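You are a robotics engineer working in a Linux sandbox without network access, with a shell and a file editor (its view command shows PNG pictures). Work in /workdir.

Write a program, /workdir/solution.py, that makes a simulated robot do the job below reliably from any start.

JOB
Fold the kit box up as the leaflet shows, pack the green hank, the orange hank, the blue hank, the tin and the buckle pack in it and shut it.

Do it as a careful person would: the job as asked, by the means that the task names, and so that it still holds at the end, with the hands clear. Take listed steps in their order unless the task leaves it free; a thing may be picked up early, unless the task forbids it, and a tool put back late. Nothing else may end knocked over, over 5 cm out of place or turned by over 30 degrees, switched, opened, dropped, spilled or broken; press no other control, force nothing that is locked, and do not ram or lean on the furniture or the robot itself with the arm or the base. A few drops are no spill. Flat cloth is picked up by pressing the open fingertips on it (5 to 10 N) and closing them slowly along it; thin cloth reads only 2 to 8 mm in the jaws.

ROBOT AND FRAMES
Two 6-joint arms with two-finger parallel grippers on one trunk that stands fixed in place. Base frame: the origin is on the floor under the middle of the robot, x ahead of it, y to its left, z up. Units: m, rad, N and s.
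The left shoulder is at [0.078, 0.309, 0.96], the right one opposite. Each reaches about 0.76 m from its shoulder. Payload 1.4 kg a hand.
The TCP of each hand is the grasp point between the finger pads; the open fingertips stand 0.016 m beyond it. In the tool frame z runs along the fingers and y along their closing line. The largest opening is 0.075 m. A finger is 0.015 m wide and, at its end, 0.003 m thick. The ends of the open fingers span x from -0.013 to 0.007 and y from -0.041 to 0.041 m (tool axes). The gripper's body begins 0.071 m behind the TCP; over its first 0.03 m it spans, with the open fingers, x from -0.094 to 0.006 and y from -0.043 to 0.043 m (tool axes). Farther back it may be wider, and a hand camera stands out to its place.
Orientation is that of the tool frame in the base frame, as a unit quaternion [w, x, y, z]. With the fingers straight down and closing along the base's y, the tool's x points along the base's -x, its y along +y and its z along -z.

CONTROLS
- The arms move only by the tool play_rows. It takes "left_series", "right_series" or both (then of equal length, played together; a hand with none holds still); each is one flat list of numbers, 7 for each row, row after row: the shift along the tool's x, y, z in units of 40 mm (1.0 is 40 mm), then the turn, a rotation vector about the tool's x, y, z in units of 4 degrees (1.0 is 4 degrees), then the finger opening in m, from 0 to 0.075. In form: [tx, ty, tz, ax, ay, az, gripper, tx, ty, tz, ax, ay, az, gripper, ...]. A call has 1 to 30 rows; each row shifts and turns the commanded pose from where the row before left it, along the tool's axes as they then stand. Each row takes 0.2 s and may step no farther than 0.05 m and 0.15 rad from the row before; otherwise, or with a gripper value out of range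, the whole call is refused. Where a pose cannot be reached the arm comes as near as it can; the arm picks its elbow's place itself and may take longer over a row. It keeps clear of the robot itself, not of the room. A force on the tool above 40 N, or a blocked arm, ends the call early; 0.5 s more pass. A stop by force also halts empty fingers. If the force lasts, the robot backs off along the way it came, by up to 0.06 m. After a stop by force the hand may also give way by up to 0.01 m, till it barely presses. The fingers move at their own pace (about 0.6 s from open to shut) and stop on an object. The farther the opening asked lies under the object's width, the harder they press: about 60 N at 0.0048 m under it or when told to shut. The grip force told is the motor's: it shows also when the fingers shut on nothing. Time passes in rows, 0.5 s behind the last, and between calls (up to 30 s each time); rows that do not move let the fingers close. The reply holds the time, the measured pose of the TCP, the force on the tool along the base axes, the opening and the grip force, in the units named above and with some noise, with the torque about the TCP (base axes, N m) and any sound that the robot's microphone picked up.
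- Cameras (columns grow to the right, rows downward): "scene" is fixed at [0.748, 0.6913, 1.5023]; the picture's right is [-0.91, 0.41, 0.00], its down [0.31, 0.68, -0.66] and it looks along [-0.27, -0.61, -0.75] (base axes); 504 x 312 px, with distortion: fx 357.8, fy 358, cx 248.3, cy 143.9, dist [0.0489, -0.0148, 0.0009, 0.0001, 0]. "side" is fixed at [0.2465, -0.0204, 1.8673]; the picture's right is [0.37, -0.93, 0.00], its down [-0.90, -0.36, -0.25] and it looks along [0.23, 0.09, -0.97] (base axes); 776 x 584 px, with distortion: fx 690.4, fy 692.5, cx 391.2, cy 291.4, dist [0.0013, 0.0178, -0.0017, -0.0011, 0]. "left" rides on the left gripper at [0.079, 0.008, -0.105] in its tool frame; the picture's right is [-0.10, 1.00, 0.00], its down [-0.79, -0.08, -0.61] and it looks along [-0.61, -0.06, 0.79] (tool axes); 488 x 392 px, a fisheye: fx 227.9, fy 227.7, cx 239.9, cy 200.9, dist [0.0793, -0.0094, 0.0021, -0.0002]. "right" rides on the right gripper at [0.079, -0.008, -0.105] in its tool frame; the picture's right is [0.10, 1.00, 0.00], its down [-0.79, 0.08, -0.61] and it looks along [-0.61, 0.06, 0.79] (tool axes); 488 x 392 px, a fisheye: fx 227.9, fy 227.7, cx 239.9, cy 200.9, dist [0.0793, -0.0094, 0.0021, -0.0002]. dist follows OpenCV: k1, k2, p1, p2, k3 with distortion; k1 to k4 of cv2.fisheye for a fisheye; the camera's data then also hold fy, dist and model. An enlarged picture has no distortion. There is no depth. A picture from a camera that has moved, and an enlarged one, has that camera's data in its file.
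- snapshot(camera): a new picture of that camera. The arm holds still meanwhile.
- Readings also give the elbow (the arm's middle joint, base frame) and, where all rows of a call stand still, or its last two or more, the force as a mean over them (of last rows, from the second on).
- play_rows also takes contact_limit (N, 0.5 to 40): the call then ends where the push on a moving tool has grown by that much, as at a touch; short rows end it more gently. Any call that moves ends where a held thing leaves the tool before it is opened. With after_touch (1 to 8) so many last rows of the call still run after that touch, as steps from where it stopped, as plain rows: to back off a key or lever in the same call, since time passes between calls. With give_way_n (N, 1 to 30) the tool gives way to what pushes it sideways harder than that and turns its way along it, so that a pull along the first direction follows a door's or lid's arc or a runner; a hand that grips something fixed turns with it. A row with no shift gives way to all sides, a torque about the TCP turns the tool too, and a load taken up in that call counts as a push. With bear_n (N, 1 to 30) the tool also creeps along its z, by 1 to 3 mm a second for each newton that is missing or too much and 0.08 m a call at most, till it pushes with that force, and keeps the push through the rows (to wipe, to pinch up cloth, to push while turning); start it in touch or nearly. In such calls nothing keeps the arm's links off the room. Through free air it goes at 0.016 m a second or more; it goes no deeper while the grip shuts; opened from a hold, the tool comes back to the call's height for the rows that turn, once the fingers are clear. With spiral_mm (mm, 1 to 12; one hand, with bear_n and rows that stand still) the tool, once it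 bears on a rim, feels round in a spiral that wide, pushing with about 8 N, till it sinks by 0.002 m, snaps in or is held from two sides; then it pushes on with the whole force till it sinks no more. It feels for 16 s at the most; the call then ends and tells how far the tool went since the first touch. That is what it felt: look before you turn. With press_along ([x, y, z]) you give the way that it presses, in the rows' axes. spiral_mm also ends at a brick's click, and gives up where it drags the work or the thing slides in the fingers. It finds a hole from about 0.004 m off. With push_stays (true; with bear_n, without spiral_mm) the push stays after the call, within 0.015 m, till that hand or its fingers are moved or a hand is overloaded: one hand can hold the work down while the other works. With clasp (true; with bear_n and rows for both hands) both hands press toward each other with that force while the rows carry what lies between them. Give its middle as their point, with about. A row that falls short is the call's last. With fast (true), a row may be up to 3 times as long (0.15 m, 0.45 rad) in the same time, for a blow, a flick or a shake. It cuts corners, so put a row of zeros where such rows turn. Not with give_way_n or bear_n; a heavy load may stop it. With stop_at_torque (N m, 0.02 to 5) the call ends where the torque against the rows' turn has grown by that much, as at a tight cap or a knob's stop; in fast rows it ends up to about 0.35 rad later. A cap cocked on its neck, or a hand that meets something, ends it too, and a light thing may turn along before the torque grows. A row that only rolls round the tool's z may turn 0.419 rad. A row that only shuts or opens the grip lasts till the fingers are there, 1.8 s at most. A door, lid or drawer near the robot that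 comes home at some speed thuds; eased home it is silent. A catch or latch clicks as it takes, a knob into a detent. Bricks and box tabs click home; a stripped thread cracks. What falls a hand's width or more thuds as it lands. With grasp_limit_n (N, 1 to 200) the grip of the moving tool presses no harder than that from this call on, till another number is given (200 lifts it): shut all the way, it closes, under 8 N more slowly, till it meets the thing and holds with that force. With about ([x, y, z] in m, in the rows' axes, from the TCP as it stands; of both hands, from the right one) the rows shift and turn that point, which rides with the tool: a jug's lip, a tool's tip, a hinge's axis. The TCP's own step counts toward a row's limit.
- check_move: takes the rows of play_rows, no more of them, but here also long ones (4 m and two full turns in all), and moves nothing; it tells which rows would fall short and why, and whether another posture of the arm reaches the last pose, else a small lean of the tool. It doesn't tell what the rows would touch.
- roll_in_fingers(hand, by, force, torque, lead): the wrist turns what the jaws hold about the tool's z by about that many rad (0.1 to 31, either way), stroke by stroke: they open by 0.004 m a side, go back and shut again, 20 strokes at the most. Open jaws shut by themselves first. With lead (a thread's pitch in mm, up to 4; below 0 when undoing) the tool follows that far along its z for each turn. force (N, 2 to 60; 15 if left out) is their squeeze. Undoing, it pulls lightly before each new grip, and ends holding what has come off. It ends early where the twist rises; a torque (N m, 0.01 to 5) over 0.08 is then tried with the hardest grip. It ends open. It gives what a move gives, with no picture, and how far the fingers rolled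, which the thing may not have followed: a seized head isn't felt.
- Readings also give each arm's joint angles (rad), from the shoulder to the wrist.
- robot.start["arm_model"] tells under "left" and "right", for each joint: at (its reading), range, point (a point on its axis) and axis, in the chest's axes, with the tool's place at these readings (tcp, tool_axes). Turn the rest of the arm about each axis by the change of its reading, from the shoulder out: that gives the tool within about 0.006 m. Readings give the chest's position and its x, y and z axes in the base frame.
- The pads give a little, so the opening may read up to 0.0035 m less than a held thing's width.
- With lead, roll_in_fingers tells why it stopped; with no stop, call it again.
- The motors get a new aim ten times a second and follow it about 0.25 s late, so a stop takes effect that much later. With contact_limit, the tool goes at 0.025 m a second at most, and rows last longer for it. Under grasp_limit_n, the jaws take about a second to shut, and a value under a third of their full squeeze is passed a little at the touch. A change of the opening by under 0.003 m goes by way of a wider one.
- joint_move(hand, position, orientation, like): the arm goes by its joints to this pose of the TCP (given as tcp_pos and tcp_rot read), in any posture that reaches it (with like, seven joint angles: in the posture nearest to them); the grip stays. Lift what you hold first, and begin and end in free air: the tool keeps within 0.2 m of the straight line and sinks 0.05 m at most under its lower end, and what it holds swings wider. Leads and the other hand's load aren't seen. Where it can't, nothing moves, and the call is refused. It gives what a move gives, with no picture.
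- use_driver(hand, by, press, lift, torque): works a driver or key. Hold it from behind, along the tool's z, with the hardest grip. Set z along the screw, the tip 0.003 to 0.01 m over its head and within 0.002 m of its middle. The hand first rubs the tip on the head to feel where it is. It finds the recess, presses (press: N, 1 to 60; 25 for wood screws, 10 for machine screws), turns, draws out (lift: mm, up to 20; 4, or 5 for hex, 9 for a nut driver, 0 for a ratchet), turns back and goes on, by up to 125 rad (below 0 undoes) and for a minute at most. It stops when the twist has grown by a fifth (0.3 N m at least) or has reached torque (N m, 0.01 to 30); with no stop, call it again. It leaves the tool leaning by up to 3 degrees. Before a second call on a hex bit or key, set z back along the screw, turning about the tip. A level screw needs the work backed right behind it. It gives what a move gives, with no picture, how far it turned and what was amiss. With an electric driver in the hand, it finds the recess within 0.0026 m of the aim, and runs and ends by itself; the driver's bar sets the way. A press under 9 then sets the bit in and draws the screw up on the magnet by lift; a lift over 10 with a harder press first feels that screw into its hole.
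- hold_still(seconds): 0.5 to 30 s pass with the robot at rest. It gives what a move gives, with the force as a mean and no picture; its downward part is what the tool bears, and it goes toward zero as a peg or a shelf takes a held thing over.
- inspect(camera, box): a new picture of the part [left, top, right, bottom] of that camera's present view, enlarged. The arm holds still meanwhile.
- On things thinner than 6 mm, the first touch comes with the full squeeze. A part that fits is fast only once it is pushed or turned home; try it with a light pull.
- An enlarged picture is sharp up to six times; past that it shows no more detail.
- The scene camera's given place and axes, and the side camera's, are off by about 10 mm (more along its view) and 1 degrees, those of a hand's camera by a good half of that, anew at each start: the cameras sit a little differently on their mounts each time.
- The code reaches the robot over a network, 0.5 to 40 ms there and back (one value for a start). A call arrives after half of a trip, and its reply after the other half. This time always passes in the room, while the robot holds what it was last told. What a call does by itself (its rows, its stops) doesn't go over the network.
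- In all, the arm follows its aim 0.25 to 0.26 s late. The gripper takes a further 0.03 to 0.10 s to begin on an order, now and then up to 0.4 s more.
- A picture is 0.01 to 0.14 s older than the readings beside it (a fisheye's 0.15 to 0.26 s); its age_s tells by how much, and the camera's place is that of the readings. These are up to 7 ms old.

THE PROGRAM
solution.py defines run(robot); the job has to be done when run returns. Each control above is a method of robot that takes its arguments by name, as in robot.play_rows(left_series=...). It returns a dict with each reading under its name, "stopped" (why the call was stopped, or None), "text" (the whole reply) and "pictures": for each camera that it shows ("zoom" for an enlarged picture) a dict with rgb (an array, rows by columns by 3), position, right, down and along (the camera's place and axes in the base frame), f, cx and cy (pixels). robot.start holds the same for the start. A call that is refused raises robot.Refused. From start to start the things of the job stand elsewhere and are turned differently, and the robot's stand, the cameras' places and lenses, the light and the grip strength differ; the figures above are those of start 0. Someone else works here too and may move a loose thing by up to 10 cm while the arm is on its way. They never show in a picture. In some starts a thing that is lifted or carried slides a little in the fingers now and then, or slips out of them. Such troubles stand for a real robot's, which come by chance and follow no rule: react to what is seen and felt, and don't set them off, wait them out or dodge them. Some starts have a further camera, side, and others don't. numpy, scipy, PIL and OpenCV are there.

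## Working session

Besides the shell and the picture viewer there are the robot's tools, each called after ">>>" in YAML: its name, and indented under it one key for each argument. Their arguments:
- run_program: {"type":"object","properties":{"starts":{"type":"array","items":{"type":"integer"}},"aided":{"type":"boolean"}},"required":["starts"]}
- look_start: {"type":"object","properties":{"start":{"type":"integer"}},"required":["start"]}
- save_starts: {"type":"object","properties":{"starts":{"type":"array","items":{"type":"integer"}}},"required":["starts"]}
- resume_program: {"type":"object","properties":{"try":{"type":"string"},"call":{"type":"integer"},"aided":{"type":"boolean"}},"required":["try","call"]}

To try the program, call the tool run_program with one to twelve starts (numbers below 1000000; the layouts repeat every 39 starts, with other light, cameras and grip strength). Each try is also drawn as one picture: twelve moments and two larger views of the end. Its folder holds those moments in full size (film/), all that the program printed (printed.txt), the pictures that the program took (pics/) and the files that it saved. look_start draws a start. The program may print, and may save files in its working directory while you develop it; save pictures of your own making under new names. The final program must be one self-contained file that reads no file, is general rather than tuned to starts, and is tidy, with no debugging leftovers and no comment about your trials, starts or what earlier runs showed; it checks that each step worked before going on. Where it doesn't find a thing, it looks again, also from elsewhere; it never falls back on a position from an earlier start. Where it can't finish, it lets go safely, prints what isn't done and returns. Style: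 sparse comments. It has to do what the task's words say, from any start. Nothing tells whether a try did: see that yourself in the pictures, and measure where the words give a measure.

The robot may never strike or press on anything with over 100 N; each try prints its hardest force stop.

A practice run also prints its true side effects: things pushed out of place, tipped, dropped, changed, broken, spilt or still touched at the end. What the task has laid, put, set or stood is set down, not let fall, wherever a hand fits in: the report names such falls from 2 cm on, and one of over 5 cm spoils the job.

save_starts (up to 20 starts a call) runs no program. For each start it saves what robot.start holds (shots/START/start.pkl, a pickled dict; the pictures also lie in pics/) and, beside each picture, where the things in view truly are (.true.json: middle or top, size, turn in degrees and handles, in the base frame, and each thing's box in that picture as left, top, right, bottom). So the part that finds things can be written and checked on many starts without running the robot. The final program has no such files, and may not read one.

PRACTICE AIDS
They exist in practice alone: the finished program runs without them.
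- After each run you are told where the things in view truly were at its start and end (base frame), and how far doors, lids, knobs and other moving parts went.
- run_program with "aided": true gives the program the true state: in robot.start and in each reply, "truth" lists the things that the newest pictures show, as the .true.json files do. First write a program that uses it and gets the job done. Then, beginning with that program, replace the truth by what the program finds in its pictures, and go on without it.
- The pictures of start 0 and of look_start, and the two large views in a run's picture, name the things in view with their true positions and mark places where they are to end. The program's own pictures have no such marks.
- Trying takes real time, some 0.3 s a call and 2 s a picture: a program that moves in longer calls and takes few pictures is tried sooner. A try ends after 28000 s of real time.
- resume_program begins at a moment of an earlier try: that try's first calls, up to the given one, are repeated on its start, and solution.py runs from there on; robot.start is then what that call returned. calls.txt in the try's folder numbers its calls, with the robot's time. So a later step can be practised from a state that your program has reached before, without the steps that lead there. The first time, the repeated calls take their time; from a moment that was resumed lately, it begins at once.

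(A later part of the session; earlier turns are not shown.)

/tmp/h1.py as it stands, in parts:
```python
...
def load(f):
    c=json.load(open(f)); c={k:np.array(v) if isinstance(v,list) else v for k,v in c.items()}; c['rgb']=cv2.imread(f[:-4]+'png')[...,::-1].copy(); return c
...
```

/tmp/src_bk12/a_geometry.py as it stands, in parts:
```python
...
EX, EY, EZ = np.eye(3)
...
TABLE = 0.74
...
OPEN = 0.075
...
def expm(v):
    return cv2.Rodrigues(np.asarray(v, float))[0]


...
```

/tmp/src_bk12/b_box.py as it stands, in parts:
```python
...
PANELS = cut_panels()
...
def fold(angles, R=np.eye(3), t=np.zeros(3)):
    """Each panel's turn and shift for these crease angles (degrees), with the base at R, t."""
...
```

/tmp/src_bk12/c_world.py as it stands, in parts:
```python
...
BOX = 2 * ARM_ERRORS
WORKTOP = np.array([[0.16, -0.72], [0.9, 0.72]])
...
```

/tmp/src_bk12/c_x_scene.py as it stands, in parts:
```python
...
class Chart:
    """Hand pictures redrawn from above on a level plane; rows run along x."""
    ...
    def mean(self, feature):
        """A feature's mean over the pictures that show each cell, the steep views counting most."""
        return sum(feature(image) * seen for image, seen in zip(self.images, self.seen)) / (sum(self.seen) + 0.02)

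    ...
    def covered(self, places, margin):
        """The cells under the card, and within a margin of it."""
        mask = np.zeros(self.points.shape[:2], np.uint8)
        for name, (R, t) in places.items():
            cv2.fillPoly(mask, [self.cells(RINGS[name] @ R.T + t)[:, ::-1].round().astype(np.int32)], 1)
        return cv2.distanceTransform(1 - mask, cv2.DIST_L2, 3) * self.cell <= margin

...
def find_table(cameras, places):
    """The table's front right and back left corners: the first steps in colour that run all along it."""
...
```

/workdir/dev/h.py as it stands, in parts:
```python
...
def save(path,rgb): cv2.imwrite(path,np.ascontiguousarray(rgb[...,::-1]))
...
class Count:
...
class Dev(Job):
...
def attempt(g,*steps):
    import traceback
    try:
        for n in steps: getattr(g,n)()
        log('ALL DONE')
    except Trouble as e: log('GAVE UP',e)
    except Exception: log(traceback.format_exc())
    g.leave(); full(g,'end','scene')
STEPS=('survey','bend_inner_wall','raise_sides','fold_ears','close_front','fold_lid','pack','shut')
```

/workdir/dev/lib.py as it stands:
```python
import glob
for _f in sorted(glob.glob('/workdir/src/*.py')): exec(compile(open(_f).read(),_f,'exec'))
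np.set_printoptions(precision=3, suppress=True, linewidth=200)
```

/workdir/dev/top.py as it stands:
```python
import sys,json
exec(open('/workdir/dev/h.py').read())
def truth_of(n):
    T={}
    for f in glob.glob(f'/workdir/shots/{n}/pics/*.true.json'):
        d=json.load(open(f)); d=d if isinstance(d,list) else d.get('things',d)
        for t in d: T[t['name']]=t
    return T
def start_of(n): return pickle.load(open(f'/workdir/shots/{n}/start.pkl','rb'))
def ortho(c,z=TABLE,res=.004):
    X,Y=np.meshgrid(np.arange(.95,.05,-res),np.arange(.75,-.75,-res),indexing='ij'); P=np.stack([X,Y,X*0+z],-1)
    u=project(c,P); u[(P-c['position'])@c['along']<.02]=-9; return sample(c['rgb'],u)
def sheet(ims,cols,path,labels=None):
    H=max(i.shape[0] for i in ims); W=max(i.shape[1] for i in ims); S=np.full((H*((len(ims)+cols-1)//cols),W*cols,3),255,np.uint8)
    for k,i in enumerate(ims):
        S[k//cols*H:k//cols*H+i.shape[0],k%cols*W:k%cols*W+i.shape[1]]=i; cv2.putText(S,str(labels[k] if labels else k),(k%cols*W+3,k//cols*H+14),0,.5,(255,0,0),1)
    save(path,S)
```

View /tmp/o.png

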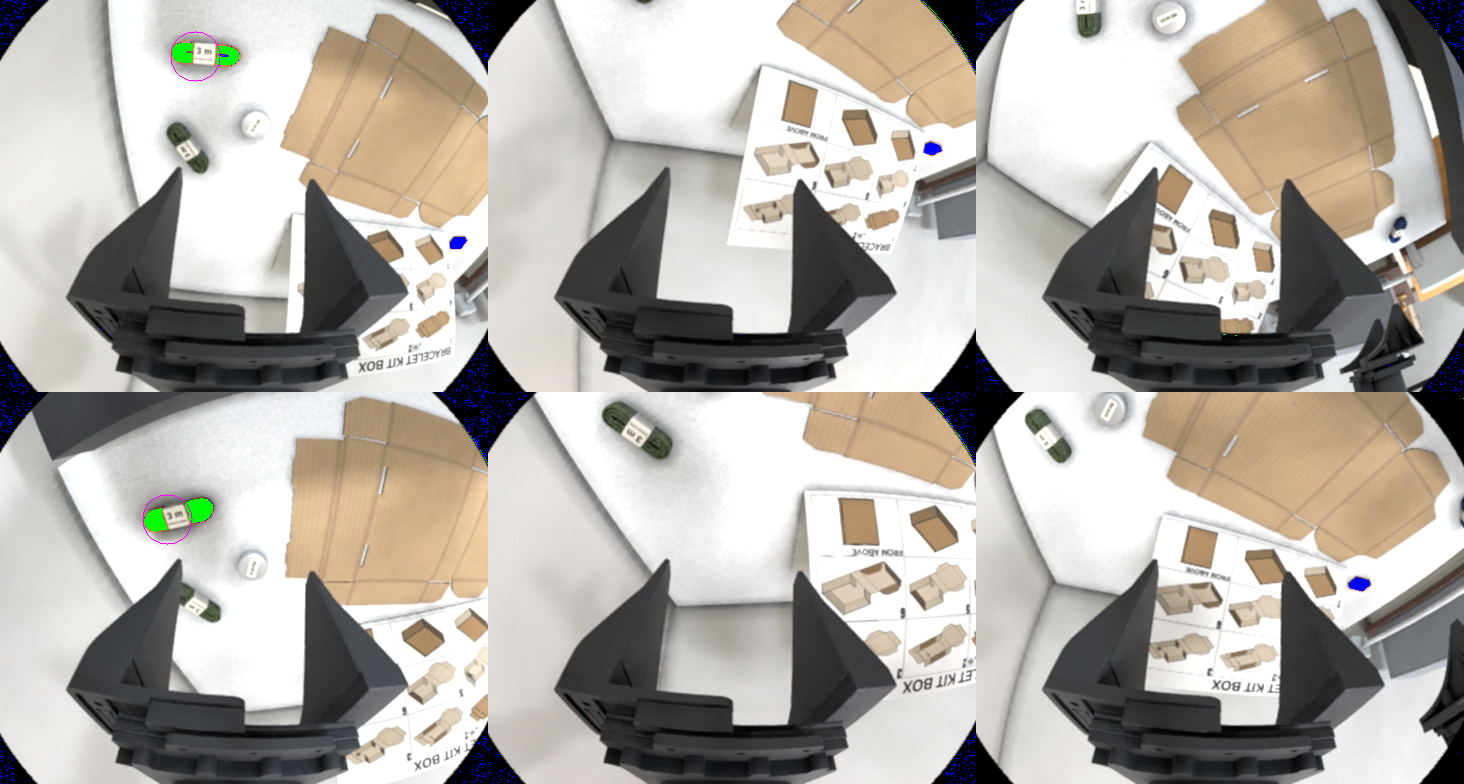

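```bash
cd /workdir && cat dev/sv.py | head -30; cat > solution.py <<'E'
exec(open('/workdir/dev/h.py').read())
def run(robot):
    st=int(os.getcwd().split('start')[-1].split('_')[0].split('/')[0])
    attempt(Dev(Count(robot,0)),*STEPS)
E
grep -n "WORKTOP =" -B1 -A1 src/*.py
```

```text
exec(open('/workdir/dev/top.py').read()); exec(open('/workdir/dev/mock.py').read())
SV=[1,5,6,18,24,25,32,36,37]
def survey_of(n,run='075'):
    V,s=pickle.load(open(glob.glob(f'/workdir/runs/{run}_start{n}/views.pkl')[0],'rb')); m=Mock(n); m.start.update(s); g=Dev(Count(m,0)); return g,V
src/c_world.py-4-BOX = 2 * ARM_ERRORS
src/c_world.py:5:WORKTOP = np.array([[0.16, -0.72], [0.9, 0.72]])
src/c_world.py-6-APEXES = np.array([[0.0057, -0.0395, TIP], [0.0057, 0.0395, TIP]])
```

>>> run_program:
  starts: [1045,1050,1089,1084]
  aided: true

```text
start 1045: the program ran to its end; ended at 1370 s after 1479 calls; force stops 1, the hardest at 40 N; side effects: none; picture: runs/108_start1045/film.png
truly, at the start (base frame, m): kit box middle [0.352, -0.062, 0.741], turned -13.0 degrees; green hank middle [0.413, -0.416, 0.75], turned -146.0 degrees; kit box inside top [0.352, -0.06, 0.743], turned -13.0 degrees; orange hank middle [0.27, -0.388, 0.75], turned 87.0 degrees; blue hank middle [0.292, 0.337, 0.75], turned -120.0 degrees; tin middle [0.366, -0.313, 0.749], turned -27.0 degrees; buckle pack middle [0.591, 0.269, 0.749], turned 92.0 degrees; kit box inner wall middle [0.315, -0.225, 0.741], turned to -0.0 degrees (shut 90.0, open 0.0); kit box wall top middle [0.321, -0.197, 0.741], turned to -0.0 degrees (shut 90.0, open 0.0); kit box front wall middle [0.328, -0.168, 0.741], turned to -0.0 degrees (shut 90.0, open 0.0); kit box right front ear middle [0.453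, -0.195, 0.741], turned to -0.0 degrees (shut 90.0, open 0.0); kit box left back ear middle [0.251, 0.071, 0.741], turned to 0.0 degrees (shut 90.0, open 0.0); kit box left front ear middle [0.203, -0.139, 0.741], turned to -0.0 degrees (shut 90.0, open 0.0); kit box left side middle [0.227, -0.034, 0.741], turned to 0.0 degrees (shut 90.0, open 0.0); kit box back wall middle [0.376, 0.044, 0.741], turned to -0.0 degrees (shut 90.0, open 0.0); kit box left lid wing middle [0.285, 0.173, 0.741], turned to 0.0 degrees (shut 90.0, open 0.0)
truly, at the end (base frame, m): kit box middle [0.401, -0.067, 0.741], turned 2.0 degrees; green hank middle [0.326, -0.066, 0.753], turned -86.0 degrees; kit box inside top [0.401, -0.065, 0.743], turned 2.0 degrees; orange hank middle [0.27, -0.388, 0.75], turned 87.0 degrees; blue hank middle [0.373, -0.059, 0.753], turned 92.0 degrees; tin middle [0.458, -0.09, 0.752], turned 32.0 degrees; buckle pack middle [0.453, -0.032, 0.752], turned 92.0 degrees; kit box lid flap middle [0.392, 0.218, 0.824], turned to 55.1 degrees (shut 90.0, open 0.0); kit box left lid wing middle [0.298, 0.132, 0.801], turned to 90.9 degrees (shut 90.0, open 0.0); kit box wall top middle [0.404, -0.146, 0.795], turned to 88.6 degrees (shut 90.0, open 0.0); kit box left front ear middle [0.331, -0.148, 0.768], turned to 89.6 degrees (shut 90.0, open 0.0); kit box lid middle [0.395, 0.138, 0.781], turned to -1.5 degrees (shut 90.0, open 0.0); kit box front wall middle [0.404, -0.149, 0.768], turned to 89.5 degrees (shut 90.0, open 0.0); kit box inner wall middle [0.404, -0.142, 0.769], turned to 90.7 degrees (shut 90.0, open 0.0); kit box right lid wing middle [0.49, 0.138, 0.801], turned to 95.7 degrees (shut 90.0, open 0.0); cord end fuser plug middle [0.23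, 0.553, 0.83], turned 180.0 degrees
truly, parts that move: kit box inner wall turns from 90 (shut) to 0 (open) degrees: -0 at the start, -1.4 to 106.5 on the way, 90.7 at the end; kit box wall top turns from 90 (shut) to 0 (open) degrees: -0 at the start, -0 to 89.4 on the way, 88.6 at the end; kit box front wall turns from 90 (shut) to 0 (open) degrees: -0 at the start, -2 to 90.5 on the way, 89.5 at the end; kit box right front ear turns from 90 (shut) to 0 (open) degrees: -0 at the start, -30.7 to 172 on the way, 89.6 at the end; kit box left back ear turns from 90 (shut) to 0 (open) degrees: 0 at the start, -35.4 to 172 on the way, 94.6 at the end; kit box left front ear turns from 90 (shut) to 0 (open) degrees: -0 at the start, -35.1 to 172 on the way, 89.6 at the end; kit box left side turns from 90 (shut) to 0 (open) degrees: 0 at the start, 0 to 150.2 on the way, 89.1 at the end; kit box back wall turns from 90 (shut) to 0 (open) degrees: -0 at the start, -0.6 to 18.6 on the way, 18.6 at the end

start 1050: the program ran to its end; ended at 584 s after 535 calls; force stops 2, the hardest at 40 N; side effects: none; picture: runs/108_start1050/film.png
truly, at the start (base frame, m): kit box middle [0.485, 0.112, 0.741], turned 144.0 degrees; green hank middle [0.313, -0.373, 0.75], turned 164.0 degrees; kit box inside top [0.484, 0.111, 0.743], turned 144.0 degrees; orange hank middle [0.327, -0.281, 0.75], turned -55.0 degrees; blue hank middle [0.352, 0.331, 0.75], turned -174.0 degrees; tin middle [0.512, -0.319, 0.749], turned 2.0 degrees; buckle pack middle [0.499, 0.42, 0.749], turned -85.0 degrees; kit box right side middle [0.381, 0.188, 0.741], turned to 0.0 degrees (shut 90.0, open 0.0); kit box lid flap middle [0.302, -0.138, 0.741], turned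 to 0.0 degrees (shut 90.0, open 0.0); kit box right back ear middle [0.318, 0.101, 0.741], turned to 0.0 degrees (shut 90.0, open 0.0); kit box lid middle [0.36, -0.058, 0.741], turned to 0.0 degrees (shut 90.0, open 0.0); kit box left lid wing middle [0.453, -0.13, 0.741], turned to 0.0 degrees (shut 90.0, open 0.0); kit box right front ear middle [0.445, 0.275, 0.741], turned to -0.0 degrees (shut 90.0, open 0.0); kit box back wall middle [0.421, 0.025, 0.741], turned to -0.0 degrees (shut 90.0, open 0.0); kit box right lid wing middle [0.263, 0.008, 0.741], turned to 0.0 degrees (shut 90.0, open 0.0); kit box left back ear middle [0.524, -0.05, 0.741], turned to 0.0 degrees (shut 90.0, open 0.0)
truly, at the end (base frame, m): kit box middle [0.4, 0.062, 0.742], turned -176.0 degrees; green hank middle [0.313, -0.373, 0.75], turned 164.0 degrees; kit box inside top [0.4, 0.06, 0.743], turned -176.0 degrees; orange hank middle [0.324, -0.281, 0.75], turned -54.0 degrees; blue hank middle [0.352, 0.331, 0.75], turned -174.0 degrees; tin middle [0.512, -0.319, 0.749], turned 2.0 degrees; buckle pack middle [0.499, 0.42, 0.749], turned -85.0 degrees; kit box wall top middle [0.394, 0.14, 0.795], turned to 86.9 degrees (shut 90.0, open 0.0); kit box front wall middle [0.394, 0.143, 0.768], turned to 89.5 degrees (shut 90.0, open 0.0); kit box inner wall middle [0.395, 0.136, 0.769], turned to 92.3 degrees (shut 90.0, open 0.0); kit box lid flap middle [0.42, -0.248, 0.742], turned to 0.2 degrees (shut 90.0, open 0.0); kit box right lid wing middle [0.296, -0.16, 0.742], turned to 0.2 degrees (shut 90.0, open 0.0); kit box lid middle [0.413, -0.149, 0.741], turned to 0.0 degrees (shut 90.0, open 0.0); kit box right side middle [0.298, 0.055, 0.768], turned to 90.0 degrees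 (shut 90.0, open 0.0); cord end fuser plug middle [0.33, 0.603, 0.83], turned 180.0 degrees; kit box left side middle [0.501, 0.068, 0.768], turned to 89.9 degrees (shut 90.0, open 0.0)
truly, parts that move: kit box right side turns from 90 (shut) to 0 (open) degrees: 0 at the start, 0 to 159.4 on the way, 90 at the end; kit box lid flap turns from 90 (shut) to 0 (open) degrees: 0 at the start, 0 to 0.2 on the way, 0.2 at the end; kit box right back ear turns from 90 (shut) to 0 (open) degrees: 0 at the start, -73.1 to 172 on the way, 94.8 at the end; kit box lid turns from 90 (shut) to 0 (open) degrees: 0 at the start, -0.1 to 0.9 on the way, 0 at the end; kit box left lid wing turns from 90 (shut) to 0 (open) degrees: 0 at the start, 0 to 0.2 on the way, 0.2 at the end; kit box right front ear turns from 90 (shut) to 0 (open) degrees: -0 at the start, -73.1 to 172 on the way, 89.6 at the end; kit box back wall turns from 90 (shut) to 0 (open) degrees: -0 at the start, -1.2 to 2.2 on the way, -0 at the end; kit box right lid wing turns from 90 (shut) to 0 (open) degrees: 0 at the start, 0 to 0.3 on the way, 0.2 at the end

start 1089: the program ran to its end; ended at 900 s after 699 calls; force stops 3, the hardest at 40 N; side effects: none; picture: runs/108_start1089/film.png
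truly, at the start (base frame, m): kit box middle [0.485, 0.112, 0.741], turned 144.0 degrees; green hank middle [0.313, -0.372, 0.75], turned 164.0 degrees; kit box inside top [0.484, 0.111, 0.743], turned 144.0 degrees; orange hank middle [0.327, -0.28, 0.75], turned -54.0 degrees; blue hank middle [0.352, 0.331, 0.75], turned -174.0 degrees; tin middle [0.513, -0.319, 0.749], turned 2.0 degrees; buckle pack middle [0.499, 0.42, 0.749], turned -85.0 degrees; cord end fuser plug middle [0.33, 0.603, 0.83], turned 180.0 degrees; kit box lid middle [0.36, -0.058, 0.741], turned to 0.0 degrees (shut 90.0, open 0.0); kit box lid flap middle [0.302, -0.138, 0.741], turned to 0.0 degrees (shut 90.0, open 0.0); kit box right lid wing middle [0.263, 0.008, 0.741], turned to 0.0 degrees (shut 90.0, open 0.0); cord end fuser cord middle [0.329, 0.691, 0.76]; kit box back wall middle [0.421, 0.025, 0.741], turned to -0.0 degrees (shut 90.0, open 0.0); kit box left lid wing middle [0.453, -0.13, 0.741], turned to 0.0 degrees (shut 90.0, open 0.0); kit box right back ear middle [0.318, 0.101, 0.741], turned to 0.0 degrees (shut 90.0, open 0.0); top right parts cabinet drawer middle [0.544, 0.715, 0.904], slid to 0.0 (shut 0.0, open 0.125)
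truly, at the end (base frame, m): kit box middle [0.408, 0.101, 0.741], turned -177.0 degrees; green hank middle [0.465, 0.103, 0.753], turned -87.0 degrees; kit box inside top [0.408, 0.1, 0.743], turned -177.0 degrees; orange hank middle [0.397, 0.095, 0.753], turned 104.0 degrees; blue hank middle [0.43, 0.098, 0.753], turned 94.0 degrees; tin middle [0.347, 0.134, 0.752], turned 72.0 degrees; buckle pack middle [0.349, 0.07, 0.752], turned 92.0 degrees; kit box wall top middle [0.404, 0.18, 0.795], turned to 85.3 degrees (shut 90.0, open 0.0); kit box front wall middle [0.404, 0.183, 0.768], turned to 89.5 degrees (shut 90.0, open 0.0); kit box inner wall middle [0.404, 0.176, 0.769], turned to 93.9 degrees (shut 90.0, open 0.0); kit box lid flap middle [0.404, 0.171, 0.766], turned to 85.3 degrees (shut 90.0, open 0.0); kit box lid middle [0.408, 0.094, 0.791], turned to 94.5 degrees (shut 90.0, open 0.0); kit box right side middle [0.306, 0.096, 0.768], turned to 89.7 degrees (shut 90.0, open 0.0); kit box right lid wing middle [0.312, 0.092, 0.771], turned to 90.9 degrees (shut 90.0, open 0.0); kit box left lid wing middle [0.503, 0.102, 0.771], turned to 95.1 degrees (shut 90.0, open 0.0); cord end fuser plug middle [0.33, 0.603, 0.83], turned 180.0 degrees
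truly, parts that move: kit box lid turns from 90 (shut) to 0 (open) degrees: 0 at the start, -6.8 to 94.5 on the way, 94.5 at the end; kit box lid flap turns from 90 (shut) to 0 (open) degrees: 0 at the start, 0 to 119.8 on the way, 85.3 at the end; kit box right lid wing turns from 90 (shut) to 0 (open) degrees: 0 at the start, 0 to 172 on the way, 90.9 at the end; kit box back wall turns from 90 (shut) to 0 (open) degrees: -0 at the start, -1.2 to 90.6 on the way, 87.8 at the end; kit box left lid wing turns from 90 (shut) to 0 (open) degrees: 0 at the start, 0 to 172 on the way, 95.1 at the end; kit box right back ear turns from 90 (shut) to 0 (open) degrees: 0 at the start, -73.3 to 172 on the way, 90 at the end; top right parts cabinet drawer slides from 0 (shut) to 125 (open) mm: 0 at the start, 0 to 0 on the way, 0 at the end; kit box right front ear turns from 90 (shut) to 0 (open) degrees: -0 at the start, -73.4 to 172 on the way, 89.6 at the end

start 1084: the program ran to its end; ended at 1161 s after 1333 calls; force stops 0; side effects: none; picture: runs/108_start1084/film.png
truly, at the start (base frame, m): kit box middle [0.352, -0.062, 0.741], turned -13.0 degrees; green hank middle [0.413, -0.416, 0.75], turned -146.0 degrees; kit box inside top [0.352, -0.06, 0.743], turned -13.0 degrees; orange hank middle [0.27, -0.388, 0.75], turned 87.0 degrees; blue hank middle [0.292, 0.337, 0.75], turned -120.0 degrees; tin middle [0.366, -0.313, 0.749], turned -27.0 degrees; buckle pack middle [0.591, 0.269, 0.749], turned 92.0 degrees; kit box inner wall middle [0.315, -0.225, 0.741], turned to -0.0 degrees (shut 90.0, open 0.0); kit box wall top middle [0.321, -0.197, 0.741], turned to -0.0 degrees (shut 90.0, open 0.0); cord end fuser plug middle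 [0.23, 0.553, 0.83], turned 180.0 degrees; kit box front wall middle [0.328, -0.168, 0.741], turned to -0.0 degrees (shut 90.0, open 0.0); kit box right front ear middle [0.453, -0.195, 0.741], turned to -0.0 degrees (shut 90.0, open 0.0); kit box left front ear middle [0.203, -0.139, 0.741], turned to -0.0 degrees (shut 90.0, open 0.0); kit box right side middle [0.477, -0.09, 0.741], turned to 0.0 degrees (shut 90.0, open 0.0); kit box left side middle [0.227, -0.034, 0.741], turned to 0.0 degrees (shut 90.0, open 0.0); kit box lid flap middle [0.42, 0.24, 0.741], turned to 0.0 degrees (shut 90.0, open 0.0)
truly, at the end (base frame, m): kit box middle [0.395, -0.12, 0.741], turned 7.0 degrees; green hank middle [0.327, -0.121, 0.753], turned -82.0 degrees; kit box inside top [0.395, -0.118, 0.743], turned 7.0 degrees; orange hank middle [0.27, -0.388, 0.75], turned 87.0 degrees; blue hank middle [0.37, -0.113, 0.753], turned 97.0 degrees; tin middle [0.45, -0.141, 0.752], turned 38.0 degrees; buckle pack middle [0.441, -0.083, 0.752], turned 94.0 degrees; kit box lid flap middle [0.363, 0.163, 0.824], turned to 57.2 degrees (shut 90.0, open 0.0); kit box wall top middle [0.404, -0.198, 0.795], turned to 88.0 degrees (shut 90.0, open 0.0); kit box front wall middle [0.404, -0.201, 0.768], turned to 89.5 degrees (shut 90.0, open 0.0); kit box inner wall middle [0.403, -0.194, 0.769], turned to 91.2 degrees (shut 90.0, open 0.0); kit box left side middle [0.294, -0.131, 0.768], turned to 89.1 degrees (shut 90.0, open 0.0); kit box lid middle [0.372, 0.084, 0.781], turned to -1.3 degrees (shut 90.0, open 0.0); cord end fuser plug middle [0.23, 0.553, 0.83], turned 180.0 degrees; kit box left lid wing middle [0.276, 0.07, 0.801], turned to 90.2 degrees (shut 90.0, open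 0.0); kit box right lid wing middle [0.466, 0.092, 0.801], turned to 95.5 degrees (shut 90.0, open 0.0)
truly, parts that move: kit box inner wall turns from 90 (shut) to 0 (open) degrees: -0 at the start, -0 to 123 on the way, 91.2 at the end; kit box wall top turns from 90 (shut) to 0 (open) degrees: -0 at the start, -0 to 88.9 on the way, 88 at the end; kit box front wall turns from 90 (shut) to 0 (open) degrees: -0 at the start, -1.5 to 90.6 on the way, 89.5 at the end; kit box right front ear turns from 90 (shut) to 0 (open) degrees: -0 at the start, -34.7 to 172 on the way, 89.6 at the end; kit box left front ear turns from 90 (shut) to 0 (open) degrees: -0 at the start, -36.2 to 172 on the way, 89.6 at the end; kit box right side turns from 90 (shut) to 0 (open) degrees: 0 at the start, 0 to 149.5 on the way, 89.1 at the end; kit box left side turns from 90 (shut) to 0 (open) degrees: 0 at the start, 0 to 150.5 on the way, 89.1 at the end; kit box lid flap turns from 90 (shut) to 0 (open) degrees: 0 at the start, 0 to 100.8 on the way, 57.2 at the end
```

```bash
cd /workdir; for s in 1045 1084; do grep -n "^table\|^spot\|TROUBLE" runs/108_start$s/log.txt | head -22 | cut -c1-250; echo; done; python3 dev/sm.py 108
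```

```text
2:spot green hank 0.95 [ 0.409 -0.418] 33
3:spot orange hank 0.18 [ 0.271 -0.388] 90
4:spot blue hank 0.75 [0.289 0.342] 63
5:spot buckle pack 0.89 [0.587 0.264] 0
6:spot tin 1.07 [ 0.355 -0.312] 0
7:spot green hank 0.95 [ 0.409 -0.418] 33
8:spot orange hank 0.23 [ 0.271 -0.388] 90
9:spot blue hank 0.77 [0.289 0.344] 63
10:spot buckle pack 0.9 [0.587 0.264] 0
11:spot tin 0.98 [ 0.357 -0.31 ] 0
12:table [ 0.271 -0.534  0.9    0.468] leaflet [ 0.543 -0.012] -4 home [ 0.355 -0.04   6.231] [('gree', 0.95, 0.409, -0.418), ('blue', 0.77, 0.289, 0.344), ('buck', 0.9, 0.587, 0.264), ('tin', 0.98, 0.357, -0.31)]
75:TROUBLE raise the left side no way to reach the left side
145:TROUBLE fold the right front ear in no way to reach the right front ear with both hands
251:TROUBLE raise the left wing the robot is in its own way
253:TROUBLE raise the left wing the robot is in its own way
255:TROUBLE raise the left wing the robot is in its own way
257:TROUBLE raise the left wing the robot is in its own way
292:TROUBLE raise the left wing the robot is in its own way
368:spot green hank 1.02 [ 0.413 -0.414] 33
376:spot orange hank 0.28 [ 0.271 -0.386] 90
378:spot orange hank 0.36 [ 0.271 -0.388] 90
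379:TROUBLE pack the things the orange hank was not found

2:spot green hank 0.95 [ 0.412 -0.419] 33
3:spot orange hank 0.08 [ 0.518 -0.181] 90
4:spot blue hank 0.6 [0.292 0.339] 63
5:spot buckle pack 0.91 [0.592 0.269] 96
6:spot tin 0.94 [ 0.36  -0.313] 0
7:spot green hank 0.92 [ 0.412 -0.421] 33
8:spot orange hank 0.09 [ 0.52  -0.187] 90
9:spot blue hank 0.65 [0.292 0.339] 63
10:spot buckle pack 0.9 [0.592 0.269] 96
11:spot tin 0.92 [ 0.36  -0.313] 0
12:table [ 0.28  -0.537  0.9    0.465] leaflet [ 0.543 -0.018] -4 home [ 0.355 -0.04   6.231] [('gree', 0.92, 0.412, -0.421), ('blue', 0.65, 0.292, 0.339), ('buck', 0.9, 0.592, 0.269), ('tin', 0.92, 0.36, -0.313)]
60:TROUBLE raise the left side no way to reach the left side
114:TROUBLE fold the right front ear in no way to reach the right front ear with both hands
129:TROUBLE fold the right front ear in no way to reach the right front ear with both hands
283:spot green hank 1.02 [ 0.412 -0.417] 33
291:spot orange hank 0.09 [0.59  0.185] -9
293:spot orange hank 0.09 [ 0.52  -0.185] 90
294:TROUBLE pack the things the orange hank was not found
297:spot orange hank 0.09 [ 0.562 -0.227] 3
299:spot orange hank 0.09 [ 0.52  -0.185] 90
300:TROUBLE pack the things the orange hank was not found
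303:spot orange hank 0.09 [0.59  0.185] -6

108_start1045 bent[sssss]88#78 rs[Sssso]162#132 <TROUBLE raise the left side no way to reach the left side@162> <stop@174  row 14 (right hand):  40 N > ls[Sssso]248#199 lfe[tw]274#219 <TROUBLE fold the right front ear in no way to reach the right front ear with both hands@291> rfe[tSw]325#257 lbe[tw]360#285 rbe[tw]389#309 lifte[oL]427#335 <stop@427  row 19 (right hand): the held thing left the tool> tray[RR]484#373 <TROUBLE raise the left wing the robot is in its own way@512> <TROUBLE raise the left wing the robot is in its own way@512> <TROUBLE raise the left wing the robot is in its own way@512> <TROUBLE raise the left wing the robot is in its own way@512> <stop@512 WHY ['left hand out of reach, approached as far as the arm can: row 11> <TROUBLE raise the left wing the robot is in its own way@637> lw[sssSossSssoo]713#523 rw[ssso]771#565 flap[so]805#588 raise[U]824#602 gh[p]846#619 <TROUBLE pack the things the orange hank was not found@846> <TROUBLE pack the things the orange hank was not found@846> <TROUBLE pack the things the orange hank was not found@846> <TROUBLE pack the things the orange hank was not found@846> <TROUBLE pack the things the orange hank was not found@846> bh[p]960#797 tin[p]981#815 bp[pp]1003#836 <TROUBLE pack the things the orange hank was not found@1003> <TROUBLE pack the things the orange hank was not found@1003> <TROUBLE pack the things the orange hank was not found@1003> <TROUBLE pack the things the orange hank was not found@1003> <TROUBLE pack the things the orange hank was not found@1003> <TROUBLE pack the things the orange hank was not found@1003> <TROUBLE pack the things the orange hank was not found@1003> <TROUBLE pack the things the orange hank was not found@1003> <TROUBLE pack the things the orange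 hank was not found@1003> <TROUBLE pack the things the orange hank was not found@1003> <TROUBLE pack the things the orange hank was not found@1003> <TROUBLE pack the things the orange hank was not found@1003> <TROUBLE pack the things the orange hank was not found@1003> <TROUBLE pack the things the orange hank was not found@1003> <TROUBLE pack the things the orange hank was not found@1003> <TROUBLE pack the things the orange hank was not found@1003> <TROUBLE pack the things the orange hank was not found@1003> <TROUBLE pack the things the orange hank was not found@1003> <TROUBLE pack the things the orange hank was not found@1003> <TROUBLE pack the things the orange hank was not found@1003> <GAVE UP could not pack the things@1003>  end 1370 

108_start1050 bent[sss]55#48 <stop@99  row 10 (left hand):  40 N > ls[SSsso]136#107 <stop@156  row 8 (left hand):  40 N > rs[sso]190#146 <TROUBLE fold the left front ear in the box is not as expected@232> lfe[tow]260#204 rfe[tw]288#226 lbe[tw]324#254 rbe[tw]356#280 lifte[L]378#294 tray[R]413#315 <TROUBLE raise the left wing no way to reach the left wing@413> <TROUBLE raise the left wing the box is not as expected@427> <TROUBLE raise the left wing the box is not as expected@427> <TROUBLE raise the left wing the box is not as expected@427> <TROUBLE raise the left wing the box is not as expected@427> <TROUBLE raise the left wing the box is not as expected@427> <TROUBLE raise the left wing the box is not as expected@427> <TROUBLE raise the left wing the box is not as expected@493> <TROUBLE raise the left wing the box is not as expected@493> <TROUBLE raise the left wing the box is not as expected@493> <TROUBLE raise the left wing the box is not as expected@493> <TROUBLE raise the left wing the box is not as expected@493> <TROUBLE raise the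 left wing the box is not as expected@493> <TROUBLE raise the left wing the box is not as expected@493> <TROUBLE raise the left wing the box is not as expected@493> <TROUBLE raise the left wing the box is not as expected@493> <TROUBLE raise the left wing the box is not as expected@493> <GAVE UP could not raise the left wing@493> Ss end 584 

108_start1084 bent[sss]65#60 rs[Ssso]127#105 <TROUBLE raise the left side no way to reach the left side@127> ls[Sssso]202#160 lfe[tw]228#180 <TROUBLE fold the right front ear in no way to reach the right front ear with both hands@228> <TROUBLE fold the right front ear in no way to reach the right front ear with both hands@255> rfe[StSotw]326#250 lbe[tw]361#278 rbe[tw]391#302 lifte[L]413#316 tray[R]441#334 lw[so]475#356 rw[sso]521#387 flap[sso]566#419 raise[U]586#433 gh[p]608#450 <TROUBLE pack the things the orange hank was not found@608> <TROUBLE pack the things the orange hank was not found@608> <TROUBLE pack the things the orange hank was not found@608> <TROUBLE pack the things the orange hank was not found@608> <TROUBLE pack the things the orange hank was not found@608> bh[p]727#626 tin[p]747#642 bp[p]768#658 <TROUBLE pack the things the orange hank was not found@768> <TROUBLE pack the things the orange hank was not found@768> <TROUBLE pack the things the orange hank was not found@768> <TROUBLE pack the things the orange hank was not found@768> <TROUBLE pack the things the orange hank was not found@768> <TROUBLE pack the things the orange hank was not found@768> <TROUBLE pack the things the orange hank was not found@768> <TROUBLE pack the things the orange hank was not found@768> <TROUBLE pack the things the orange hank was not found@768> <TROUBLE pack the things the orange hank was not found@768> <TROUBLE pack the things the orange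 hank was not found@768> <TROUBLE pack the things the orange hank was not found@768> <TROUBLE pack the things the orange hank was not found@768> <TROUBLE pack the things the orange hank was not found@768> <TROUBLE pack the things the orange hank was not found@768> <TROUBLE pack the things the orange hank was not found@768> <TROUBLE pack the things the orange hank was not found@768> <TROUBLE pack the things the orange hank was not found@768> <TROUBLE pack the things the orange hank was not found@768> <TROUBLE pack the things the orange hank was not found@768> <TROUBLE pack the things the orange hank was not found@768> <GAVE UP could not pack the things@768>  end 1161 

108_start1089 bent[sss]55#48 <stop@75  row 15 (left hand):  40 N > ls[Ssso]124#98 rs[sso]176#134 <stop@211  row 2 (left hand): the arm was blocked (hand on something outside)> <TROUBLE fold the left front ear in the box is not as expected@234> <TROUBLE fold the left front ear in the box is not as expected@234> lfe[totoStw]326#267 rfe[tw]354#289 lbe[tw]391#317 rbe[tw]424#341 lifte[SL]458#369 tray[R]492#390 <stop@530  row 18 (right hand):  40 N > <stop@549  row 6 (right hand):  40 N > lw[ssssso]588#455 rw[sso]634#486 flap[sso]680#519 raise[U]700#533 <TROUBLE pack the things the right hand cannot reach its aim@730> gh[pp]764#590 oh[p]787#608 bh[p]811#627 tin[p]833#645 bp[p]857#663 packe[]859#667 <ALL DONE@898> D end 900 
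```

```bash
cd /workdir && cat > /tmp/h2.py <<'E'
import sys,json,glob
exec(open('/workdir/dev/h.py').read())
def survey_cams(run,k=6):
    d=glob.glob(f'/workdir/runs/{run}')[0]
    ex={}
    for f in sorted(glob.glob('/workdir/runs/108_start1045/my/*.pkl'))[:8]:
        v=pickle.load(open(f,'rb'))[0]; ex[v['hand']]=v
    cams=[]
    for f in [f for f in sorted(glob.glob(d+'/pics/*.json')) if not os.path.basename(f).startswith('000') and f.endswith(('left.json','right.json'))][:k]:
        c=json.load(open(f)); c={k:np.array(v) if isinstance(v,list) else v for k,v in c.items()}; c['rgb']=cv2.imread(f[:-4]+'png')[...,::-1].copy()
        h='left' if f.endswith('left.json') else 'right'
        cams.append({**ex[h],**c,'arm':(np.zeros((0,3)),np.zeros(0)),'opening':OPEN})
    return cams
if __name__=='__main__':
    cams=survey_cams('108_start1045')
    v,x,P,*_=pickle.load(open('/workdir/runs/108_start1045/my/001.pkl','rb'))
    B=expm(EZ*x[BOX+2]); b=np.r_[x[BOX:BOX+2],TABLE]
    places={n:(B@R,B@t+b) for n,(R,t) in fold({n:0 for n in PANELS}).items()}
    print(find_table(cams,places))
    ch=Chart(cams,WORKTOP,0.003,0)
    im=np.dstack([ch.mean(lambda i:i[...,k]) for k in range(3)])
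    def step(image,axis=0):
        image = cv2.GaussianBlur(image, (0, 0), 1)
        return abs(np.roll(image, 2, axis) - np.roll(image, -2, axis)).max(2) / (image.max(2) + 0.05)
    st=ch.mean(step); seen=(sum(ch.seen)>.1)&~ch.covered(places,.02)
    o=np.vstack([(im*220).clip(0,255),np.dstack([(st*1500).clip(0,255)*seen]*2+[np.where(seen,(st*1500).clip(0,255),120)])]).astype(np.uint8)
    save('/tmp/o.png',cv2.resize(o,None,fx=2,fy=2))
E
python3 /tmp/h2.py; grep -h "^table" runs/10[0-8]_start*/log.txt | cut -c1-40 | wc -l;  for f in runs/{09[0-9],10[0-8]}_start*/log.txt; do s=${f#*start}; s=${s%%[/_]*}; grep -h "^table" $f | cut -c1-36 | sed "s/^/$((s%39)) /"; done | sort -n | awk '{printf "%s:%s,%s,%s  ", $1,$4,$5,$7}'
```

```text
33
0:0.304,-0.531,0.474]  1:0.295,-0.429,0.576]  1:0.295,-0.429,0.576]  2:0.292,-0.543,0.462]  3:0.283,-0.534,0.465]  4:0.307,-0.438,0.558]  4:0.307,-0.438,0.558]  4:0.307,-0.441,0.558]  5:0.298,-0.429,0.573]  5:0.301,-0.429,0.576]  6:0.169,-0.525,0.477]  7:0.187,-0.441,0.561]  8:0.25,-0.432,0.57  9:0.295,-0.534,0.465]  9:0.295,-0.534,0.468]  9:0.295,-0.537,0.465]  10:0.178,-0.525,0.483]  11:0.238,-0.48,0.519]  12:0.298,-0.588,0.414]  13:0.238,-0.534,0.468]  14:0.244,-0.483,0.519]  15:0.205,-0.543,0.459]  16:0.25,-0.528,0.477]  17:0.169,-0.531,0.468]  17:0.169,-0.531,0.468]  18:0.298,-0.495,0.507]  19:0.169,-0.558,0.45  20:0.298,-0.435,0.567]  21:0.244,-0.489,0.513]  22:0.268,-0.501,0.501]  24:0.169,-0.537,0.462]  24:0.169,-0.537,0.462]  24:0.184,-0.546,0.456]  25:0.283,-0.534,0.465]  26:0.169,-0.435,0.567]  31:0.271,-0.534,0.468]  31:0.28,-0.537,0.465]  32:0.34,-0.546,0.459]  33:0.298,-0.501,0.504]  36:0.25,-0.471,0.534]  36:0.256,-0.468,0.534]  36:0.256,-0.471,0.534]  36:0.256,-0.471,0.534]  37:0.169,-0.432,0.57  37:0.169,-0.435,0.567]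  Traceback (most recent call last):
  File "/tmp/h2.py", line 15, in <module>
    cams=survey_cams('108_start1045')
  File "/tmp/h2.py", line 12, in survey_cams
    cams.append({**ex[h],**c,'arm':(np.zeros((0,3)),np.zeros(0)),'opening':OPEN})
                   ~~^^^
KeyError: 'left'
```

View /tmp/o.png

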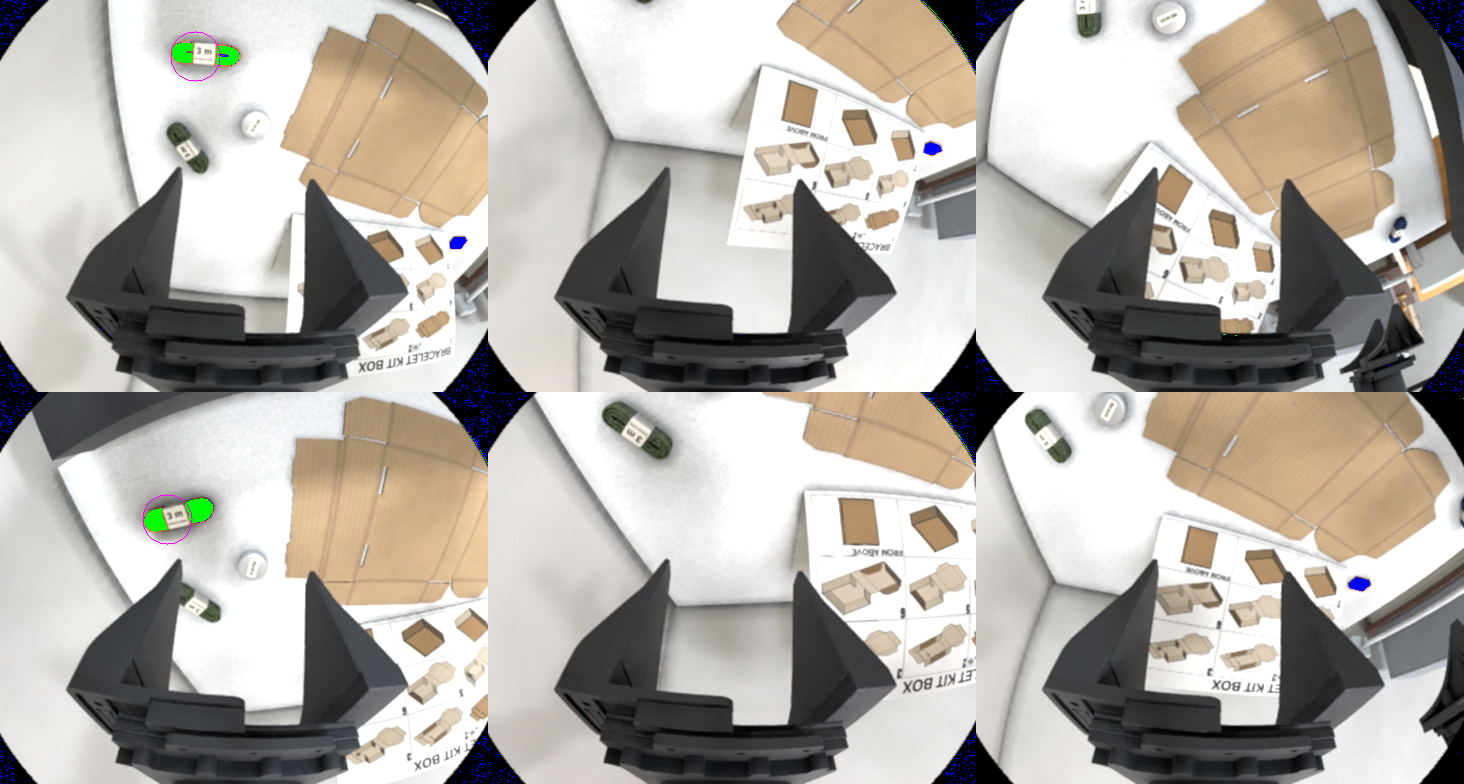

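```bash
cd /workdir && sed -i 's/\[:8\]:/[:40]:/' /tmp/h2.py && python3 /tmp/h2.py
```

```text
[[ 0.268 -0.516]
 [ 0.9    0.468]]
```

View /tmp/o.png

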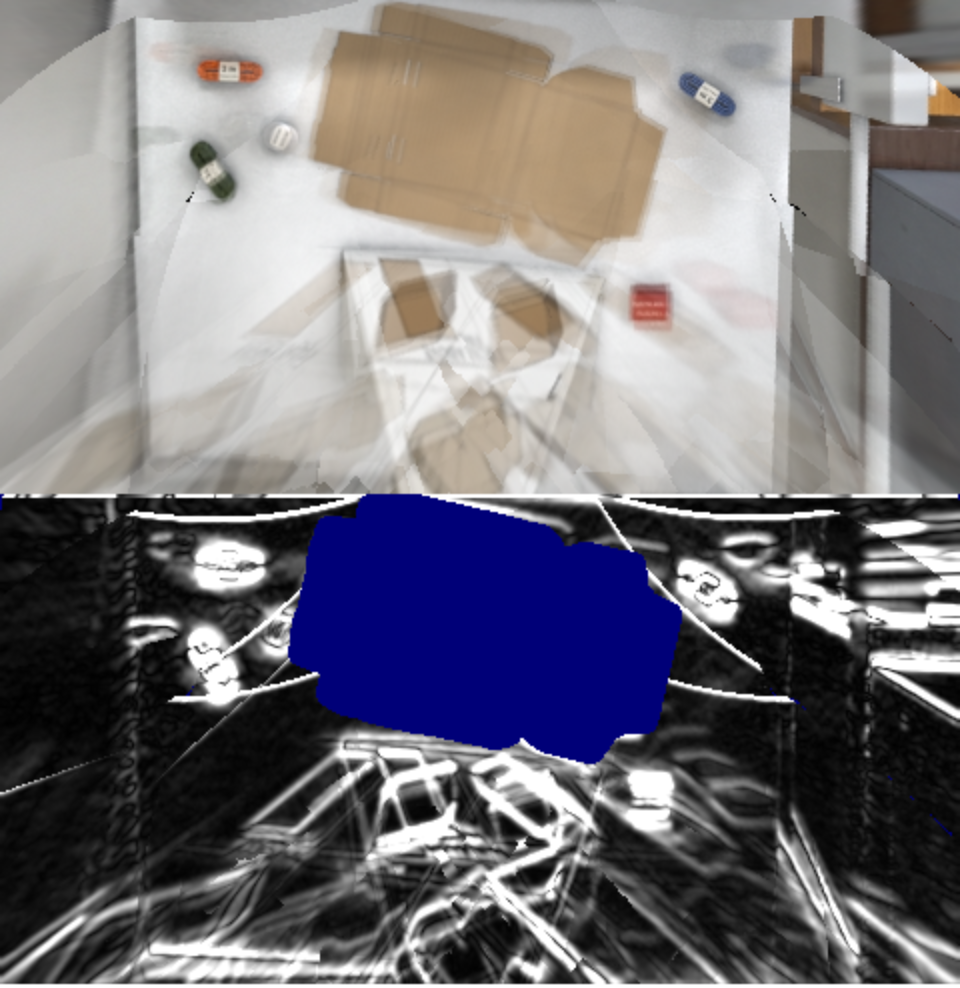

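```bash
cd /workdir && python3 dev/cl.py 108_start1050/ 375 440 | cut -c1-260 | head -60; grep -n "def check" -B2 -A32 src/f_fold.py
```

```text
/workdir/runs/108_start1050/
375 lift L tip 2 -82 87 miss -2 4 4 F 3 -6 -2 w 2.3 g 36 R tip -32 19 3 miss -4 -5 0 F 4 2 21 w 0.1 g 44 {I=10 T=3 F=84} @387,0.071,-168,0
 look 68 left 0.95 {F=40 I=22} [400 89 195]
378 lifted L tip 3 -149 119 miss -0 0 -1 F -0 1 -2 w 50.5 g 0 {I=21 T=6 F=41} @387,0.071,-168,0
378 KEEP lifted L tip 3 -149 119 miss -0 0 -1 F -0 1 -2 w 50.5 g 0 R tip -30 20 3 miss -4 -4 0 F 2 2 21 w 0.1 g 45 {} @387,0.071,-168,0
roll left (55, -1, -15, 55) 0.6
386 roll L tip 51 -64 31 miss 4 -3 5 F 0 -4 7 w 39.8 g 2 {Rfe=94 I=105 T=22 F=91} @387,0.071,-168,0
388 pinch L tip 52 -78 23 miss 3 0 1 F 1 1 3 w 8.3 g 55 {Rfe=90 I=123 T=56 Rs=88 Lfe=90} @387,0.071,-168,0
392 press 28 L tip 56 -81 18 miss -1 3 -0 F 3 -2 30 w 8.9 g 14 {I=119 T=61} @387,0.071,-168,0
395 open L tip 58 -81 20 miss -3 3 -2 F 1 -2 28 w 17.5 g 0 {I=108 T=69} @387,0.071,-168,0
400 press 28 L tip 58 -79 21 miss -3 1 -3 F -3 -0 29 w 9.1 g 19 {I=111} @387,0.071,-168,0
402 open L tip 58 -81 20 miss -3 3 -2 F 1 -3 28 w 17.5 g 0 heard: click, click {I=92 T=87} @387,0.071,-168,0
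405 again L tip 58 -81 20 miss -3 3 -2 F -0 -2 29 w 17.8 g 0 {} @387,0.071,-168,0
408 again L tip 58 -81 19 miss -3 3 -1 F 2 -4 28 w 17.8 g 0 {} @387,0.071,-168,0
decide [(2.84)]
 look 71 left 1.00 {F=89 T=89 I=89 Ls=91 Lfe=89 Rs=90 Rfe=89} [400 89 195]
413 rolled L tip -11 -108 127 miss -1 1 -3 F -0 2 2 w 74.9 g 0 {} @387,0.071,-168,0
413 KEEP tray L tip -11 -108 127 miss -1 1 -3 F -0 2 2 w 74.9 g 0 R tip -30 20 3 miss -4 -4 -0 F 3 3 22 w 0.1 g 44 {} @387,0.071,-168,0
TROUBLE raise the left wing no way to reach the left wing
slide left 0.1573929150115265 ('right side', 0, -1, 0) [0.415 0.08 3.246]
425 slid L tip 88 -5 33 miss -1 3 -0 F 3 -6 0 w 2.3 g 35 {Rs=90} @4,0.06,-177,0
427 placed L tip 99 1 89 miss 1 0 -1 F 1 -0 -2 w 40.2 g 0 {} @4,0.06,-177,0
 look 75 right 0.24 {} [413 81 186]
TROUBLE raise the left wing the box is not as expected
 look 77 right 0.23 {} [413 77 186]
TROUBLE raise the left wing the box is not as expected
 look 78 right 0.83 {Rw=2} [413 77 186]
 look 79 right 0.24 {} [413 77 186]
TROUBLE raise the left wing the box is not as expected
 look 81 right 0.49 {} [413 77 186]
TROUBLE raise the left wing the box is not as expected
 look 83 right 0.22 {} [413 77 186]
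TROUBLE raise the left wing the box is not as expected
 look 85 right 0.37 {} [412 77 186]
TROUBLE raise the left wing the box is not as expected
 look 87 right 0.63 {} [401 77 185]
 stroke left wing flip 1 lean 20 tilt 34 along 0 pin 23.0 shut 17.3
112-        return view
113-
114:    def check(self, hand):
115-        """A last look before a plan is carried out."""
116-        before = self.world.x[BOX:].copy()
117-        view = self.look(hand)
118-        if (abs(self.world.x[BOX:] - before) > [0.025, 0.025, 0.12] + [rad(17)] * len(CREASES)).any():
119-            raise Moved("the box is not as it seemed")
120-        return view
121-
122-    def measure(self, hand, name, low, high):
123-        """Looks for a crease's angle anywhere in this range, if need be again from higher up."""
124-        for again in (False, True):
125-            if again:
126-                self.move(hand, [raised(Key(*self.world.tool(hand, self.aim[hand])), 0.035)], rest=2)
127-            view = self.view(hand)
128-            self.world.fit(view)
129-            angle, lead = self.world.gauge(view, name, np.arange(low, high, 3))
130-            log("gauge", name, angle, round(lead))
131-            if lead > 10:
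132-                if abs(angle - self.angle(name)) > 5:
133-                    self.world.expect(name, angle, 3)
134-                break
135-        self.look(hand, view)
136-
137-    def angle(self, name):
138-        return self.world.angles()[name]
139-
140-    def bent(self):
141-        """The angle between the front wall and the inner wall."""
142-        return self.angle("wall top") + self.angle("inner wall")
143-
144-    def seen(self, view, matched):
145-        pass
146-
```

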